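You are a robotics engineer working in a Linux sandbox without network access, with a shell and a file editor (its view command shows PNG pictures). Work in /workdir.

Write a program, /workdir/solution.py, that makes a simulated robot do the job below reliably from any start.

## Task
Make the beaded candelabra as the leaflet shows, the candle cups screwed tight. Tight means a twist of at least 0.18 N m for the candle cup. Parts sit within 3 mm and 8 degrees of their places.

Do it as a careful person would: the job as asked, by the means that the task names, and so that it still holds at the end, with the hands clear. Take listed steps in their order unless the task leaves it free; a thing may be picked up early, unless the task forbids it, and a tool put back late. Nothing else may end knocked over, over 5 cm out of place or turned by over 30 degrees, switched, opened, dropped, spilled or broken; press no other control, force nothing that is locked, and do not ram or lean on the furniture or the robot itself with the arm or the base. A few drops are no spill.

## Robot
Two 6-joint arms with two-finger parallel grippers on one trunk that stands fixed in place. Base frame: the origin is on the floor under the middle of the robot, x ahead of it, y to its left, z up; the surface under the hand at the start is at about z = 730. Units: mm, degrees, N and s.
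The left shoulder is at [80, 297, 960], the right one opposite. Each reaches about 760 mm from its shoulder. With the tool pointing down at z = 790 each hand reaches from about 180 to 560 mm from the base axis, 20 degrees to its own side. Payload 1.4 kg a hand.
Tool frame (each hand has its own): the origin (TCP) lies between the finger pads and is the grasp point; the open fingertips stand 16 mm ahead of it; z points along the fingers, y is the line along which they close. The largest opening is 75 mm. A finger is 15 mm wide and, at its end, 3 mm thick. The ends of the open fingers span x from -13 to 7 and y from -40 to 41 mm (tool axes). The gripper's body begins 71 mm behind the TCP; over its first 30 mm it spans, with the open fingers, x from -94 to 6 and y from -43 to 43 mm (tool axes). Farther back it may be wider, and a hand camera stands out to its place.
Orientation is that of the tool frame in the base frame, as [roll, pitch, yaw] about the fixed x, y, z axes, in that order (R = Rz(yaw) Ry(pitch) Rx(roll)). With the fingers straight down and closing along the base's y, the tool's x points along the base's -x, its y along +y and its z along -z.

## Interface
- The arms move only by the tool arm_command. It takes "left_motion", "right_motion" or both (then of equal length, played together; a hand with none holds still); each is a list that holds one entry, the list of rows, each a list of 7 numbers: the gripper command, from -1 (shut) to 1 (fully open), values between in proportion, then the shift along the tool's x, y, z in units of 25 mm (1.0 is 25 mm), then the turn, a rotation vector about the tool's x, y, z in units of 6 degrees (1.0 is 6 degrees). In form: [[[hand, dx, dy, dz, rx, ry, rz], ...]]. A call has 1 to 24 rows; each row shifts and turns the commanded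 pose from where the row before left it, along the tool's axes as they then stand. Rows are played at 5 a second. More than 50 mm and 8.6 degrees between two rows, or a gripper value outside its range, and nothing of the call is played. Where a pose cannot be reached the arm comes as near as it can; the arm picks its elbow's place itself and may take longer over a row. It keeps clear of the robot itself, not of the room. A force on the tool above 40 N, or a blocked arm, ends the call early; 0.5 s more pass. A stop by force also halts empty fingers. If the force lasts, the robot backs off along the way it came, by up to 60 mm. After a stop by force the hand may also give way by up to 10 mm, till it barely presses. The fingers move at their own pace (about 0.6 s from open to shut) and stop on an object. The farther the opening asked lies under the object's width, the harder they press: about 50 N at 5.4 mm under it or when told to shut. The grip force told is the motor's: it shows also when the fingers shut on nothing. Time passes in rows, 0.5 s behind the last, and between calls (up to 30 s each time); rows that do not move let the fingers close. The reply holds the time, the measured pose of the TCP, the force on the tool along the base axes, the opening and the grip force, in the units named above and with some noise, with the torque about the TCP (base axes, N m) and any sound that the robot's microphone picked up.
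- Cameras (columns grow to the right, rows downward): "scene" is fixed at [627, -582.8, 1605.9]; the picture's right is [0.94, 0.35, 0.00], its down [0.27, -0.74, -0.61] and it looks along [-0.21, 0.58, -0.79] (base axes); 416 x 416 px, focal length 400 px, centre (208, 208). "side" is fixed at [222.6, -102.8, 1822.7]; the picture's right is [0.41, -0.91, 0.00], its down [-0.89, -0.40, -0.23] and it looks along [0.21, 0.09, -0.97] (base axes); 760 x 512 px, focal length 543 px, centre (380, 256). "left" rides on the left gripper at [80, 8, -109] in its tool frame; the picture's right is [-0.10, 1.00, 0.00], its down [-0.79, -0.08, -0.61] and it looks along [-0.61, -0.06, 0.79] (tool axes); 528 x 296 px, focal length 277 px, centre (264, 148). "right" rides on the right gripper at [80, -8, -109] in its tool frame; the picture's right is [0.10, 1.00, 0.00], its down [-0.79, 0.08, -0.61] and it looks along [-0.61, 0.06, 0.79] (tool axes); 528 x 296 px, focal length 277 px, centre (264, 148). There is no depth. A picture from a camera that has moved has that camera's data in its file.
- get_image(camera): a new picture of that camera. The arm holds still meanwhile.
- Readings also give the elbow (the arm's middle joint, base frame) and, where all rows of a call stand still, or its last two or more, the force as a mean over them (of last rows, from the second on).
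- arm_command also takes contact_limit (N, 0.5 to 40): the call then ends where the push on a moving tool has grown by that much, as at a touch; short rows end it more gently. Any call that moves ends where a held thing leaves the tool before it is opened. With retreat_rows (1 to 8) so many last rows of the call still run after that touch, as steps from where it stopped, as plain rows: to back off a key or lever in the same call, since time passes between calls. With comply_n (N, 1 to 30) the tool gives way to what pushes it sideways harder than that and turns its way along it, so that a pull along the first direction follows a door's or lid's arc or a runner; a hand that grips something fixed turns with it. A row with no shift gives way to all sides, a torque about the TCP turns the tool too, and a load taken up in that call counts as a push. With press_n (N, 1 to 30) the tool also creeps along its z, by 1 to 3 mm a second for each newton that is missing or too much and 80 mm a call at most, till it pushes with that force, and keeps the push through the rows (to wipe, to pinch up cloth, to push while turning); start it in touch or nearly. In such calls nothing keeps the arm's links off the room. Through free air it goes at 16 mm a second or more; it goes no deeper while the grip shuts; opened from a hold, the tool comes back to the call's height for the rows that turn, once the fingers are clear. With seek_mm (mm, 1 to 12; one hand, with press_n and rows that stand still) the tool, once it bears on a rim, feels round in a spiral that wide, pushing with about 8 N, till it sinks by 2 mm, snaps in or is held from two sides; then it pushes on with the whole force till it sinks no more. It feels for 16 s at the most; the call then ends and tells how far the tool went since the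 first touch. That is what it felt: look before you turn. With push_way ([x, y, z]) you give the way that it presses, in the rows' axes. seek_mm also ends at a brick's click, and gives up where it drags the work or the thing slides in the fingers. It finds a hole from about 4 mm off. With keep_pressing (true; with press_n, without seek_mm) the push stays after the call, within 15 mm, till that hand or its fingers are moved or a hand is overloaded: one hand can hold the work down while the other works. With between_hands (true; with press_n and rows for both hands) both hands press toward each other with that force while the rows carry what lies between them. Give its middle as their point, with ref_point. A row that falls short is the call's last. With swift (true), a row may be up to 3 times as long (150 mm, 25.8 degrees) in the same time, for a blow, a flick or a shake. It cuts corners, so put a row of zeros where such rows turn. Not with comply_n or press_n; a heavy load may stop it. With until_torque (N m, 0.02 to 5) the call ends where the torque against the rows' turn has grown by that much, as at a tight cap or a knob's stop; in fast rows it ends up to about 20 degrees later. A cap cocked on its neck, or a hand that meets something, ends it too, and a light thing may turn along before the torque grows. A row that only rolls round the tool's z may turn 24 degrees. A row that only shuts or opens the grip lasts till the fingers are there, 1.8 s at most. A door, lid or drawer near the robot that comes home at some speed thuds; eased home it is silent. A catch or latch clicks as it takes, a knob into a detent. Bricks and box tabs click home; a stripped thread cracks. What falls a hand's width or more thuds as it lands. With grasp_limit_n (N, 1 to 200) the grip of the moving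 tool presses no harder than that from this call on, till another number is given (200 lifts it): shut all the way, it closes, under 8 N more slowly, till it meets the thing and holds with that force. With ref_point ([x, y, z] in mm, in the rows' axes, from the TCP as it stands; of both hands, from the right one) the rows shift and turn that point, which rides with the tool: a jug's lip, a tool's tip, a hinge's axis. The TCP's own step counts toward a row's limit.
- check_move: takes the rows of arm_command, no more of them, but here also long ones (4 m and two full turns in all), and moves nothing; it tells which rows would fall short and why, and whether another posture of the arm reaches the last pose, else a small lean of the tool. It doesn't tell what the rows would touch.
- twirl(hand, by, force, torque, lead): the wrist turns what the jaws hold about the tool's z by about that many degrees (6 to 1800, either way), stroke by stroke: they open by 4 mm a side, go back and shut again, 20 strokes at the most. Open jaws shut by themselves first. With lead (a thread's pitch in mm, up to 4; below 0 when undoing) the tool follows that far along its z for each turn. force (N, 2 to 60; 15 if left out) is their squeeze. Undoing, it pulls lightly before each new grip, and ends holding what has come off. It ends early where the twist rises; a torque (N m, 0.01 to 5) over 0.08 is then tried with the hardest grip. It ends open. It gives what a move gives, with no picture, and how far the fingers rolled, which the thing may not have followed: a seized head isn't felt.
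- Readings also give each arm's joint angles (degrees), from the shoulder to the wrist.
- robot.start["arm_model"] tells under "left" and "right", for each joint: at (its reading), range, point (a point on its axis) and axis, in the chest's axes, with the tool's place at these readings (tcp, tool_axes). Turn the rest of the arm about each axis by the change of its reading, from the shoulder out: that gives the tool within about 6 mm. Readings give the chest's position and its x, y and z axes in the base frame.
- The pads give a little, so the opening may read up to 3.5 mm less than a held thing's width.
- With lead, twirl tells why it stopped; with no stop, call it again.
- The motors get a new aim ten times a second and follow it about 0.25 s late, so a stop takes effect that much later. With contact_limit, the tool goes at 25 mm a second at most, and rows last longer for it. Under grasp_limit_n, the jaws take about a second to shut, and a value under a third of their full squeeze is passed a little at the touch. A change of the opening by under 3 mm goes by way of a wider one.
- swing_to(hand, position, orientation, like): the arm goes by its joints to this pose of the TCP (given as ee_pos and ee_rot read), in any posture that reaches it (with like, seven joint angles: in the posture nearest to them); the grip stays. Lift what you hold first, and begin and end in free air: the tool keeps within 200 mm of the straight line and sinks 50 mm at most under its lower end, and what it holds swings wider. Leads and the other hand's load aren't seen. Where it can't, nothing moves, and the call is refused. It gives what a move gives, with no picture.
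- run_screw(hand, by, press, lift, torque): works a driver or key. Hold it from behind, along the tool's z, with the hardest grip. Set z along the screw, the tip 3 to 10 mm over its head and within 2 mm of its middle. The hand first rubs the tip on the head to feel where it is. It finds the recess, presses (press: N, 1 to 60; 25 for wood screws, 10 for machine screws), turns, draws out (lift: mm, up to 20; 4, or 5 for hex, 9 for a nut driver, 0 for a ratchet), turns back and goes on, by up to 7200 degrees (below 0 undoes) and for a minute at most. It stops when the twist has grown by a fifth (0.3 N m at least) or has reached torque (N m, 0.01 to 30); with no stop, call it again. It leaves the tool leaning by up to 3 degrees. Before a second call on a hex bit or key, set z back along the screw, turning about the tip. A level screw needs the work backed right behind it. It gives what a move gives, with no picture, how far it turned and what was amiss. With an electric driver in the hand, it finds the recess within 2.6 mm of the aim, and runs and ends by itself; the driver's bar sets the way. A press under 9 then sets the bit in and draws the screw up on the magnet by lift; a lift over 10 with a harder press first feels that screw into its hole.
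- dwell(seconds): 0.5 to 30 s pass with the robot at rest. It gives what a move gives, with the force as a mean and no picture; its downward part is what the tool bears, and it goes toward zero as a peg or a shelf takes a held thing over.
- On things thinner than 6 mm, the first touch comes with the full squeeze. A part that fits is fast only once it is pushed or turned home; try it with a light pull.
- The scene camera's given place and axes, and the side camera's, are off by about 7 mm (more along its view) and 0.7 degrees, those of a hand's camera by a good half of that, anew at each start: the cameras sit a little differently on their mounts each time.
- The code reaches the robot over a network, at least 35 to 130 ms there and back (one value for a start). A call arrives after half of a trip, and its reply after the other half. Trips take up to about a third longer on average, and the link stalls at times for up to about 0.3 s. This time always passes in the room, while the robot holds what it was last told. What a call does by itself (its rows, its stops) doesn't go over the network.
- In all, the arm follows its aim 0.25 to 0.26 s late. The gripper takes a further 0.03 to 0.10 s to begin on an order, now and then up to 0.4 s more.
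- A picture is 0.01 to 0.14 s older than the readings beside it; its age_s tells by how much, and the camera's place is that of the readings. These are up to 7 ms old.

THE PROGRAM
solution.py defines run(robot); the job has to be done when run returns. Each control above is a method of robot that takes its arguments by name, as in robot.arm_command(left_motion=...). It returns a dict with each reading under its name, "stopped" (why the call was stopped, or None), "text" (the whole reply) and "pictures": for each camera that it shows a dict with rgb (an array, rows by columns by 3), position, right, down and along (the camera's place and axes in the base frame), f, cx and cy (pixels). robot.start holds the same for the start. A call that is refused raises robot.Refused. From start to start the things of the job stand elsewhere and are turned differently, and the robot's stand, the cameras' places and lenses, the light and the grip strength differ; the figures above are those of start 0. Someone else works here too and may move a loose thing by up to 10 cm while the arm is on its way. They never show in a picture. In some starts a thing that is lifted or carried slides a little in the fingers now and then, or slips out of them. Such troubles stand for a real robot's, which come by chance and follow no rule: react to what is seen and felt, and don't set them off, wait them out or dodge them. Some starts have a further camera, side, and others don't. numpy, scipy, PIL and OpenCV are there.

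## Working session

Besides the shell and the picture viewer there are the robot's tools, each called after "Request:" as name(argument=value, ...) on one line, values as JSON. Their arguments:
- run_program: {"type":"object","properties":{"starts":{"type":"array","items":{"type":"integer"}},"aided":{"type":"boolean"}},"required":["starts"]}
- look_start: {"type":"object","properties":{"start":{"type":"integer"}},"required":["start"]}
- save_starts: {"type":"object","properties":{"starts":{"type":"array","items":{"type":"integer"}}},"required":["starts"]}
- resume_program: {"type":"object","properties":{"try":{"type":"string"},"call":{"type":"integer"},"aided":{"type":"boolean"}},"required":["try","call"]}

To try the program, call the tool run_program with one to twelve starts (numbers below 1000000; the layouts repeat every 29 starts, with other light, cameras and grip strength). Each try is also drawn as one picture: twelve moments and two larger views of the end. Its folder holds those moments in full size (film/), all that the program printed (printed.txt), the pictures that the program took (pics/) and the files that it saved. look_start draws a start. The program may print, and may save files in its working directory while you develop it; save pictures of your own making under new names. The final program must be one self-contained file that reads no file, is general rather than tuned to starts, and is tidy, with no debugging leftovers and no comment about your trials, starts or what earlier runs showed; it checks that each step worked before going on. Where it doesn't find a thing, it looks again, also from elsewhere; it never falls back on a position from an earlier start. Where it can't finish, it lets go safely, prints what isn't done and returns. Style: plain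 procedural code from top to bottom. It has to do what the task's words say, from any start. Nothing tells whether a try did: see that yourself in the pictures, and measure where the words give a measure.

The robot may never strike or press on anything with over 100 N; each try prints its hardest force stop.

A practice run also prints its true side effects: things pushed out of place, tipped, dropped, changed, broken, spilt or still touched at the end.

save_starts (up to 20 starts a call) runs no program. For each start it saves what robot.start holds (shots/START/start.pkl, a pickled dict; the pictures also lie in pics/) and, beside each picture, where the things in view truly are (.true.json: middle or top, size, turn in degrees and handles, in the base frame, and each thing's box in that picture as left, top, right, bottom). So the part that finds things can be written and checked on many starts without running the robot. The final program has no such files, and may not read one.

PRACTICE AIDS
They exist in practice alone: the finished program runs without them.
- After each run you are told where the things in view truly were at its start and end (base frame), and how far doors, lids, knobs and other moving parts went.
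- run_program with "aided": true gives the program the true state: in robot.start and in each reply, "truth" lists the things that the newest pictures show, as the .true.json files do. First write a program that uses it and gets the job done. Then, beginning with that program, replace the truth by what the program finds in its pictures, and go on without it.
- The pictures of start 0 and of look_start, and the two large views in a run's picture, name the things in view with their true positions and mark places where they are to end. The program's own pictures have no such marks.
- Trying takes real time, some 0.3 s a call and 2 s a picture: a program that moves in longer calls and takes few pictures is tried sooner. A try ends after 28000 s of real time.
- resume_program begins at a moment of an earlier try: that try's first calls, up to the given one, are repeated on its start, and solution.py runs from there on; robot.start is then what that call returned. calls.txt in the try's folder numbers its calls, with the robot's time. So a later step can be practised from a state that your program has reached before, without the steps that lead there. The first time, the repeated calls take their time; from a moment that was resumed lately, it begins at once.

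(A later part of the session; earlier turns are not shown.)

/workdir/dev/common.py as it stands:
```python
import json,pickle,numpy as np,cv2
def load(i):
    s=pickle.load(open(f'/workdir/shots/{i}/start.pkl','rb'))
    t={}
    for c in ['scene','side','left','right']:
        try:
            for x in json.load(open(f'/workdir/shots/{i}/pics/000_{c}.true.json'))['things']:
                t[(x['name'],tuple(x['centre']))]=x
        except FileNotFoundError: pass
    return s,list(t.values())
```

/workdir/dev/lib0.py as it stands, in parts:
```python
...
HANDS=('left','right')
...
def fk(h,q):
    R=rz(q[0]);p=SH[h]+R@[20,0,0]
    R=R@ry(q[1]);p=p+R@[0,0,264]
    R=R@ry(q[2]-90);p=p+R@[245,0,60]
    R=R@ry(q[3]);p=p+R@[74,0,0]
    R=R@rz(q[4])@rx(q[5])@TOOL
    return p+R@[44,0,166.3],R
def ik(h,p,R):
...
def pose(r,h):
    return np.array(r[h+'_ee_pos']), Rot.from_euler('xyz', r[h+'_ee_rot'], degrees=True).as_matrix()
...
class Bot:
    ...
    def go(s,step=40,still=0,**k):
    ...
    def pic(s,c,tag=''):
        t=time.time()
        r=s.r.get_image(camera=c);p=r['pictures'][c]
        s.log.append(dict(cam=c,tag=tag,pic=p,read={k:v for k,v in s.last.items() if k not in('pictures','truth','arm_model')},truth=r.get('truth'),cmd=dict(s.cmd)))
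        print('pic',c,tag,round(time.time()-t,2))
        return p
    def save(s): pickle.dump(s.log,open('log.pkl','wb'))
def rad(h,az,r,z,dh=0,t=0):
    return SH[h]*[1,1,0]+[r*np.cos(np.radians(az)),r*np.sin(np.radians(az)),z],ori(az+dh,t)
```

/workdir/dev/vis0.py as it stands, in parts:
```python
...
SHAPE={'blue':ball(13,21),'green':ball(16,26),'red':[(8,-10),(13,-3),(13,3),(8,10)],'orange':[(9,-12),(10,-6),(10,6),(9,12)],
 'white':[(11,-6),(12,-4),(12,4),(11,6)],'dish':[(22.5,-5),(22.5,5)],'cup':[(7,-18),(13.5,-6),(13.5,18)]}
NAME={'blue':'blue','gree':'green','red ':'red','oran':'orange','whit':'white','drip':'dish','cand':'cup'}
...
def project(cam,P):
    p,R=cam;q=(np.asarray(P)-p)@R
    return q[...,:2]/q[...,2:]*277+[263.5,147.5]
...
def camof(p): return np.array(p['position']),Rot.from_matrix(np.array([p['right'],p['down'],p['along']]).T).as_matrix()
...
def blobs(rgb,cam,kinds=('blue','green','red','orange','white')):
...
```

```bash
cd /workdir; cat > dev/cal2.py <<'E'
import sys;sys.path.insert(0,'dev')
from lib0 import *
from vis0 import *
from scipy.optimize import least_squares
import common,itertools
np.set_printoptions(precision=2,suppress=True,linewidth=220)
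for run in sys.argv[1:]:
  L=pickle.load(open(run+'/log.pkl','rb'))
  s,T=common.load(int(run.split('start')[1]))
  T=[(NAME[x['name'][:4]],np.array(x['centre'])) for x in T]
  T=[(k,np.r_[P[:2],(730 if P[2]-SHAPE[k][-1][1]<735 else 739)+SHAPE[k][-1][1]]) for k,P in T]
  PP=np.array([t[1] for t in T]);KK=np.array([t[0] for t in T])
  for h in HANDS:
    p,R=pose(s,h);c=camof(s['pictures'][h]);mp,mR=R.T@(c[0]-p),R.T@c[1]
    V=[x for x in L if x['cam']==h and x['tag']=='cal']+[dict(pic=s['pictures'][h])]
    for x in V:
        c=camof(x['pic']);R=c[1]@mR.T;x['q']=ik(h,c[0]-R@mp,R)
        x['b']=blobs(x['pic']['rgb'],c)
    def cam(z,q,e=0):
        a2,a3,a4=np.radians(np.cumsum(q[1:4])-[0,90,90]);l4=np.cos(a4);l3=np.cos(a3-0.24)+0.3*l4
        qq=q+z[:6]+[0,z[12]*(np.sin(a2)+l3*0.7-1),z[13]*(l3-1),z[14]*(l4-.3),0,0]+e+z[15:21]*(q-[0,30,80,55,0,0])/50
        p,R=fk(h,qq);return p+R@(mp+z[6:9]),R@mR@Rot.from_rotvec(z[9:12],degrees=True).as_matrix()
    def assoc(z,gate):
        obs=[]
        for i,x in enumerate(V):
            c=cam(z,x['q']);U=project(c,PP)
            for kind,u,*_ in x['b']:
                d=np.linalg.norm(U-u,axis=1)+1e3*(KK!=kind)
                if d.min()<gate: obs.append((i,d.argmin(),u,_,d.min()))
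        return obs
    best=max(itertools.product(range(-6,7,3),repeat=3),key=lambda d:sum(np.exp(-(o[4]/12)**2) for o in assoc(np.r_[0,0,0,d,np.zeros(15)],30)))
    z=np.r_[0,0,0,best,np.zeros(15)]
    for name,sg,gate in [('',[1,1,1,3,3,3,3,3,3,.4,.4,.4]+[1e-3]*9,25),('',[1,1,1,3,3,3,3,3,3,.4,.4,.4]+[1e-3]*9,12),('off',[1,1,1,3,3,3,3,3,3,.4,.4,.4]+[1e-3]*9,7),('sag',[1,1,1,3,3,3,3,3,3,.4,.4,.4,2,2,2]+[1e-3]*6,7),('gain',[1,1,1,3,3,3,3,3,3,.4,.4,.4]+[1e-3]*3+[1]*6,7)]:
        obs=assoc(z,gate);sg=np.array(sg)
        I=np.array([o[0] for o in obs]);J=np.array([o[1] for o in obs]);U=np.array([o[2] for o in obs])
        def f(w):
            r=np.zeros((len(obs),2))
            for i in set(I): r[I==i]=project(cam(w*sg,V[i]['q']),PP[J[I==i]])-U[I==i]
            return np.r_[r.ravel(),w*.5]
        r=least_squares(f,z/sg*(sg>.01),loss='soft_l1',f_scale=gate/5);z=r.x*sg
        res=r.fun[:2*len(obs)].reshape(-1,2)
        if name: print(run,h,name,len(obs),'z',z,'rms',np.sqrt((res**2).mean(0)),'med',np.median(abs(res)).round(2))
        if name=='off':
          for i in range(len(V)):
            if (I==i).sum()>2:
                c=cam(z,V[i]['q']);m=I==i
                rr=least_squares(lambda w:(project((c[0],c[1]@Rot.from_rotvec(w,degrees=True).as_matrix()),PP[J[m]])-U[m]).ravel(),np.zeros(3))
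                print('   ',i,V[i]['q'].round(0),len(V[i]['b']),m.sum(),'rot',rr.x,'left',rr.fun.std().round(2))
E
python3 dev/cal2.py runs/005_start9 runs/005_start31
```

```text
runs/005_start9 left off 72 z [  0.32   2.76  -2.36   2.9   -0.31   0.98  -2.17   1.93 -16.28  -0.38  -0.44  -0.42  -0.    -0.     0.    -0.    -0.     0.    -0.     0.    -0.  ] rms [2.2 2.1] med 1.25
    0 [20. 27. 71. 86.  0. -0.] 4 3 rot [-0.46 -0.88 -0.05] left 0.79
    3 [-30.  28.  71.  86.   0.  -1.] 7 7 rot [-0.26  0.19  0.7 ] left 0.86
    4 [-36.  24.  82.  76.  -0.  21.] 7 5 rot [0.62 0.44 0.69] left 0.48
    5 [-12.  17.  99.  52.   8. -29.] 4 4 rot [-0.22 -0.31  0.09] left 1.4
    6 [-33.  31.  66.  77.  -6.  38.] 9 7 rot [0.5  0.17 1.09] left 0.84
    7 [  5.  17.  92.  63. -10.  50.] 9 6 rot [-0.22 -0.16  0.62] left 0.91
    8 [ 22.  27.  87.  45. -18.  40.] 3 3 rot [-0.91 -0.12  0.39] left 0.57
    10 [-23.  10. 114.  39.   4. -11.] 12 11 rot [ 0.25 -0.1   0.48] left 1.2
    11 [-23.   6. 124.  30.  22. -43.] 5 5 rot [ 0.07 -0.01 -0.07] left 2.23
    12 [ 35.   8. 100.  58. -12.  44.] 8 7 rot [-0.41 -0.26  0.4 ] left 0.98
    13 [-26.   8.  90.  82.   0. -26.] 11 10 rot [-0.11 -0.02  0.63] left 0.65
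runs/005_start9 left sag 72 z [-0.12  3.94 -6.47  6.69  0.32  0.64  5.56  3.42 -3.36 -1.11 -0.74 -0.73 -2.1  -1.59  2.86 -0.   -0.    0.   -0.    0.   -0.  ] rms [1.84 1.73] med 1.02
runs/005_start9 left gain 72 z [-0.43  3.03 -4.54  4.47  0.24  0.65  3.    1.03 -5.84 -0.84 -0.56 -0.45  0.   -0.    0.   -0.99 -0.99  0.11 -0.42  0.29 -0.74] rms [1.1  1.72] med 0.69
runs/005_start9 right off 52 z [  2.74   3.08  -2.76   5.56  -3.84   0.93  -4.63 -21.73   3.98  -0.75   0.97   2.17  -0.    -0.     0.    -0.    -0.     0.    -0.     0.    -0.  ] rms [2.57 2.66] med 1.84
    2 [20. 38. 57. 71. -6. 24.] 6 4 rot [-0.58  0.01 -0.63] left 1.18
    3 [30. 28. 71. 82. -0. -0.] 6 6 rot [-0.56 -0.25 -0.6 ] left 0.82
    4 [ 37.  23.  85.  73.  -0. -26.] 8 7 rot [ 0.46 -0.47  0.02] left 1.11
    5 [13. 19. 98. 50. -6. 24.] 3 3 rot [ 0.02  0.93 -0.23] left 1.23
    6 [ 34.  30.  69.  75.   7. -43.] 12 6 rot [ 0.48 -0.72 -1.44] left 1.38
    7 [ -3.  22.  87.  63.  12. -55.] 5 5 rot [-0.68  0.25 -0.68] left 0.63
    8 [-18.  34.  78.  46.  20. -43.] 5 4 rot [-0.41  0.03 -0.24] left 1.5
    10 [ 24.  11. 114.  36.  -2.   5.] 4 4 rot [ 0.24  0.26 -0.79] left 1.23
    12 [-31.  16.  93.  58.  14. -47.] 6 5 rot [-0.56  0.35 -0.54] left 1.37
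    13 [31. 15. 86. 78. -0. 31.] 8 7 rot [ 0.07  0.14 -0.3 ] left 1.58
runs/005_start9 right sag 52 z [  2.12   6.27  -7.93   9.31  -3.94   0.78   0.71 -15.25   7.02  -1.06   0.94   1.65  -3.48  -1.64   2.21  -0.     0.     0.    -0.     0.    -0.  ] rms [2.06 2.55] med 1.61
runs/005_start9 right gain 53 z [ 1.63  5.65 -8.07  8.87 -2.85  0.19 -0.62 -6.02  8.32 -0.66  0.11  0.34 -0.   -0.    0.   -1.53 -0.9   0.64 -0.34  0.32 -0.77] rms [1.14 1.68] med 0.87
runs/005_start31 left off 62 z [-0.57 -0.23  0.61 -2.09  0.27  0.37 -1.87  1.85  2.56 -0.54 -0.11 -0.17  0.    0.    0.    0.    0.   -0.    0.    0.   -0.  ] rms [1.12 0.94] med 0.72
    0 [20. 27. 71. 86.  0. -0.] 3 3 rot [-0.06  0.32 -0.21] left 0.57
    2 [-20.  38.  58.  71.   6. -24.] 4 3 rot [ 0.14  0.07 -0.05] left 0.34
    3 [-30.  28.  71.  86.   0.  -0.] 7 7 rot [ 0.05 -0.12 -0.05] left 0.77
    4 [-36.  23.  83.  75.  -0.  21.] 6 6 rot [-0.04 -0.21 -0.06] left 0.53
    5 [-12.  18.  99.  52.   8. -28.] 5 4 rot [ 0.03  0.2  -0.02] left 0.89
    6 [-32.  30.  67.  78.  -6.  39.] 5 5 rot [0.3  0.12 0.17] left 0.45
    7 [  5.  17.  92.  63. -10.  50.] 9 8 rot [0.05 0.04 0.11] left 0.71
    8 [ 22.  27.  87.  44. -18.  40.] 4 3 rot [ 0.21  0.08 -0.45] left 0.08
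    10 [-23.  10. 114.  38.   4. -11.] 8 5 rot [-0.17 -0.12  0.22] left 0.47
    11 [-23.   7. 124.  30.  22. -42.] 3 3 rot [-0.27  0.37 -0.17] left 0.33
    12 [ 35.   9. 100.  58. -13.  45.] 6 5 rot [-0.07  0.14 -0.03] left 0.36
    13 [-32.  17.  89.  74.  -0. -32.] 6 6 rot [ 0.03 -0.1   0.04] left 0.3
runs/005_start31 left sag 62 z [-0.51 -1.38  1.77 -2.46  0.19  0.38 -3.96  1.01  4.02 -0.2  -0.06 -0.1   1.22 -2.62  0.96  0.    0.   -0.    0.    0.   -0.  ] rms [0.82 0.88] med 0.58
runs/005_start31 left gain 62 z [-0.36 -0.94  1.99 -3.04  0.2   0.44 -3.31  0.94  0.8  -0.29 -0.09 -0.12 -0.   -0.    0.    0.25  0.02 -0.37 -0.13  0.58 -0.14] rms [0.75 0.73] med 0.46
runs/005_start31 right off 57 z [-0.1   1.66 -1.42  1.93  0.19  0.04 -3.51  1.09 -6.96 -0.34 -0.29 -0.26 -0.   -0.    0.   -0.   -0.    0.   -0.    0.   -0.  ] rms [2.23 1.69] med 1.16
    0 [-20.  27.  71.  86.  -0.  -0.] 3 3 rot [-0.18  0.62  0.15] left 0.35
    1 [-5. 45. 49. 77.  0.  0.] 4 3 rot [-0.37  0.42 -0.22] left 0.14
    2 [20. 38. 58. 71. -6. 24.] 8 3 rot [-0.11  0.14 -0.64] left 0.82
    3 [30. 28. 71. 86. -0.  0.] 6 5 rot [-0.03 -0.44 -0.59] left 0.78
    4 [ 37.  22.  86.  73.   0. -26.] 6 3 rot [ 0.53 -0.69 -0.2 ] left 0.2
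    5 [13. 20. 97. 50. -7. 24.] 8 5 rot [ 0.05  0.25 -0.2 ] left 0.7
    7 [ -3.  22.  86.  63.  11. -55.] 7 5 rot [-0.06  0.01 -0.54] left 0.6
    8 [-18.  34.  78.  47.  20. -43.] 7 4 rot [-0.38  0.1  -0.43] left 0.35
    10 [ 24.  11. 114.  36.  -2.   5.] 7 6 rot [ 0.28 -0.27 -0.51] left 0.87
    11 [ 23.   8. 124.  25. -19.  36.] 6 5 rot [ 0.2   0.2  -0.23] left 1.07
    12 [-31.  16.  93.  58.  14. -48.] 8 5 rot [-0.13  0.33  0.08] left 0.45
    13 [28. 11. 92. 77.  0. 28.] 7 6 rot [-0.11  0.08 -0.25] left 0.76
runs/005_start31 right sag 56 z [ 0.05  2.55 -3.45  3.64 -0.07  0.04 -0.67 -0.26 -2.16 -0.7  -0.12 -0.08 -1.3   1.32  0.89 -0.   -0.    0.   -0.    0.   -0.  ] rms [1.82 1.51] med 1.0
runs/005_start31 right gain 57 z [ 0.27  2.32 -2.8   2.58 -0.01 -0.18 -1.36 -0.06 -4.24 -0.39 -0.15 -0.11  0.    0.    0.   -0.96 -0.25  0.33 -0.02 -0.04 -0.53] rms [0.78 1.33] med 0.51
```

```bash
cd /workdir; sed -i 's/\[1,1,1,3,3,3,3,3,3,.4,.4,.4/[4,5,7,8,5,5,3,3,3,.4,.4,.4/g' dev/cal2.py; python3 dev/cal2.py runs/005_start9 runs/005_start31 | grep -v '^  '
```

```text
runs/005_start9 left off 72 z [  0.32   2.81  -2.43   2.94  -0.31   1.    -2.06   1.88 -16.32  -0.39  -0.43  -0.43  -0.    -0.     0.    -0.    -0.     0.    -0.     0.    -0.  ] rms [2.2 2.1] med 1.24
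runs/005_start9 left sag 72 z [-0.13  4.03 -6.67  6.86  0.34  0.65  5.91  3.48 -2.94 -1.15 -0.75 -0.75 -2.16 -1.61  2.95 -0.   -0.    0.   -0.    0.   -0.  ] rms [1.84 1.73] med 1.02
runs/005_start9 left gain 72 z [-0.45  3.13 -4.87  4.75  0.26  0.64  3.38  1.16 -5.19 -0.87 -0.56 -0.47 -0.   -0.    0.   -0.96 -1.    0.13 -0.48  0.29 -0.7 ] rms [1.11 1.71] med 0.68
runs/005_start9 right off 52 z [  2.77   3.2   -2.98   5.72  -3.87   1.01  -4.27 -21.88   4.22  -0.79   1.     2.15  -0.    -0.     0.    -0.    -0.     0.    -0.     0.    -0.  ] rms [2.55 2.69] med 1.8
runs/005_start9 right sag 52 z [  2.07   6.65  -8.62   9.85  -3.96   0.81   1.4  -14.68   7.66  -1.11   0.95   1.57  -3.71  -2.26   2.61  -0.     0.     0.    -0.     0.    -0.  ] rms [2.04 2.57] med 1.52
runs/005_start9 right gain 53 z [ 1.62  6.03 -9.17  9.79 -2.86  0.21 -0.16 -5.58 10.35 -0.67  0.08  0.3  -0.   -0.    0.   -1.51 -0.88  0.74 -0.58  0.29 -0.72] rms [1.14 1.66] med 0.83
runs/005_start31 left off 62 z [-0.57 -0.24  0.63 -2.1   0.27  0.38 -1.89  1.85  2.55 -0.54 -0.11 -0.18  0.    0.    0.    0.    0.   -0.    0.    0.   -0.  ] rms [1.12 0.94] med 0.72
runs/005_start31 left sag 62 z [-0.5  -1.43  1.87 -2.53  0.18  0.39 -4.07  0.98  3.91 -0.19 -0.05 -0.1   1.26 -2.65  0.94  0.    0.   -0.    0.    0.   -0.  ] rms [0.81 0.89] med 0.56
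runs/005_start31 left gain 62 z [-0.34 -0.97  2.14 -3.19  0.18  0.46 -3.43  0.82  0.4  -0.28 -0.08 -0.11 -0.   -0.    0.    0.24  0.   -0.38 -0.09  0.59 -0.15] rms [0.75 0.74] med 0.47
runs/005_start31 right off 57 z [-0.1   1.7  -1.48  1.96  0.19  0.04 -3.45  1.05 -6.98 -0.35 -0.29 -0.26 -0.   -0.    0.   -0.   -0.    0.   -0.    0.   -0.  ] rms [2.22 1.69] med 1.16
runs/005_start31 right sag 56 z [ 0.05  2.65 -3.6   3.75 -0.08  0.04 -0.46 -0.33 -2.14 -0.72 -0.11 -0.07 -1.35  1.31  0.91 -0.   -0.    0.   -0.    0.   -0.  ] rms [1.81 1.51] med 1.04
runs/005_start31 right gain 57 z [ 0.29  2.43 -3.04  2.74 -0.03 -0.16 -1.09 -0.19 -4.06 -0.4  -0.13 -0.09  0.    0.    0.   -0.94 -0.23  0.38 -0.02  0.02 -0.5 ] rms [0.78 1.32] med 0.51
```

```bash
cd /workdir; sed -i "s/if r\['stopped'\]: s.cmd\[h\]=(pp,RR);print(r\['text'\].split('\\\\n')\[0\])/if r['stopped'] or 'out of reach' in r['text']: s.cmd[h]=(pp,RR);print([l for l in r['text'].split('\\\\n') if len(l)>70])/" dev/lib0.py; grep -n "out of reach" dev/lib0.py; cat dev/lib0.py > solution.py; cat >> solution.py <<'E'
def lookat(h,rng):
    sg=1 if h=='left' else -1
    while True:
        az=rng.uniform(-45,35);r=rng.uniform(260,640);z=rng.uniform(830,1020);dh=rng.uniform(-70,50);t=rng.uniform(0,48)
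        p,R=rad(h,az*sg,r,z,dh*sg,t);q=ik(h,p,R)
        if q is None or abs(q[3])>80 or abs(q[5])>100 or q[2]<28: continue
        c=p+R@[80,0,-109];d=R@[-0.61,0,0.79]
        if p[0]>650 or p[1]*sg>480 or p[1]*sg<0 or c[0]<210: continue
        if min(p[2],c[2])<945 and min(np.hypot(max(abs(v[0]-530)-40,0),max(abs(v[1])-150,0)) for v in (p,c,(p+c)/2))<90: continue
        dd=R@[-0.45,0,0.89];g=c+dd*(740-c[2])/dd[2]
        if np.hypot((g[0]-500)/180,g[1]/330)>1: continue
        return p,R
def run(robot):
    b=Bot(robot);rng=np.random.default_rng(int(abs(robot.start['left_ee_pos'][1])))
    for k in range(32):
        while True:
            l,r=lookat('left',rng),lookat('right',rng)
            w=[x[0]+x[1]@[-44,0,-200] for x in (l,r)]
            if l[0][1]-r[0][1]>260 and w[0][1]-w[1][1]>330: break
        up=lambda x:(np.r_[x[0][:2],max(x[0][2],950)],x[1])
        ok=lambda h,x:x if ik(h,*up(x)) is None else up(x)
        if min(b.cmd[h][0][2] for h in HANDS)<945: b.go(**{h:ok(h,b.cmd[h]) for h in HANDS})
        b.go(left=ok('left',l),right=ok('right',r))
        b.go(left=l,right=r,still=1)
        b.pic('left','cal');b.pic('right','cal')
    b.save()
E
```

```text
61:            if r['stopped'] or 'out of reach' in r['text']: s.cmd[h]=(pp,RR);print([l for l in r['text'].split('\n') if len(l)>70])
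```

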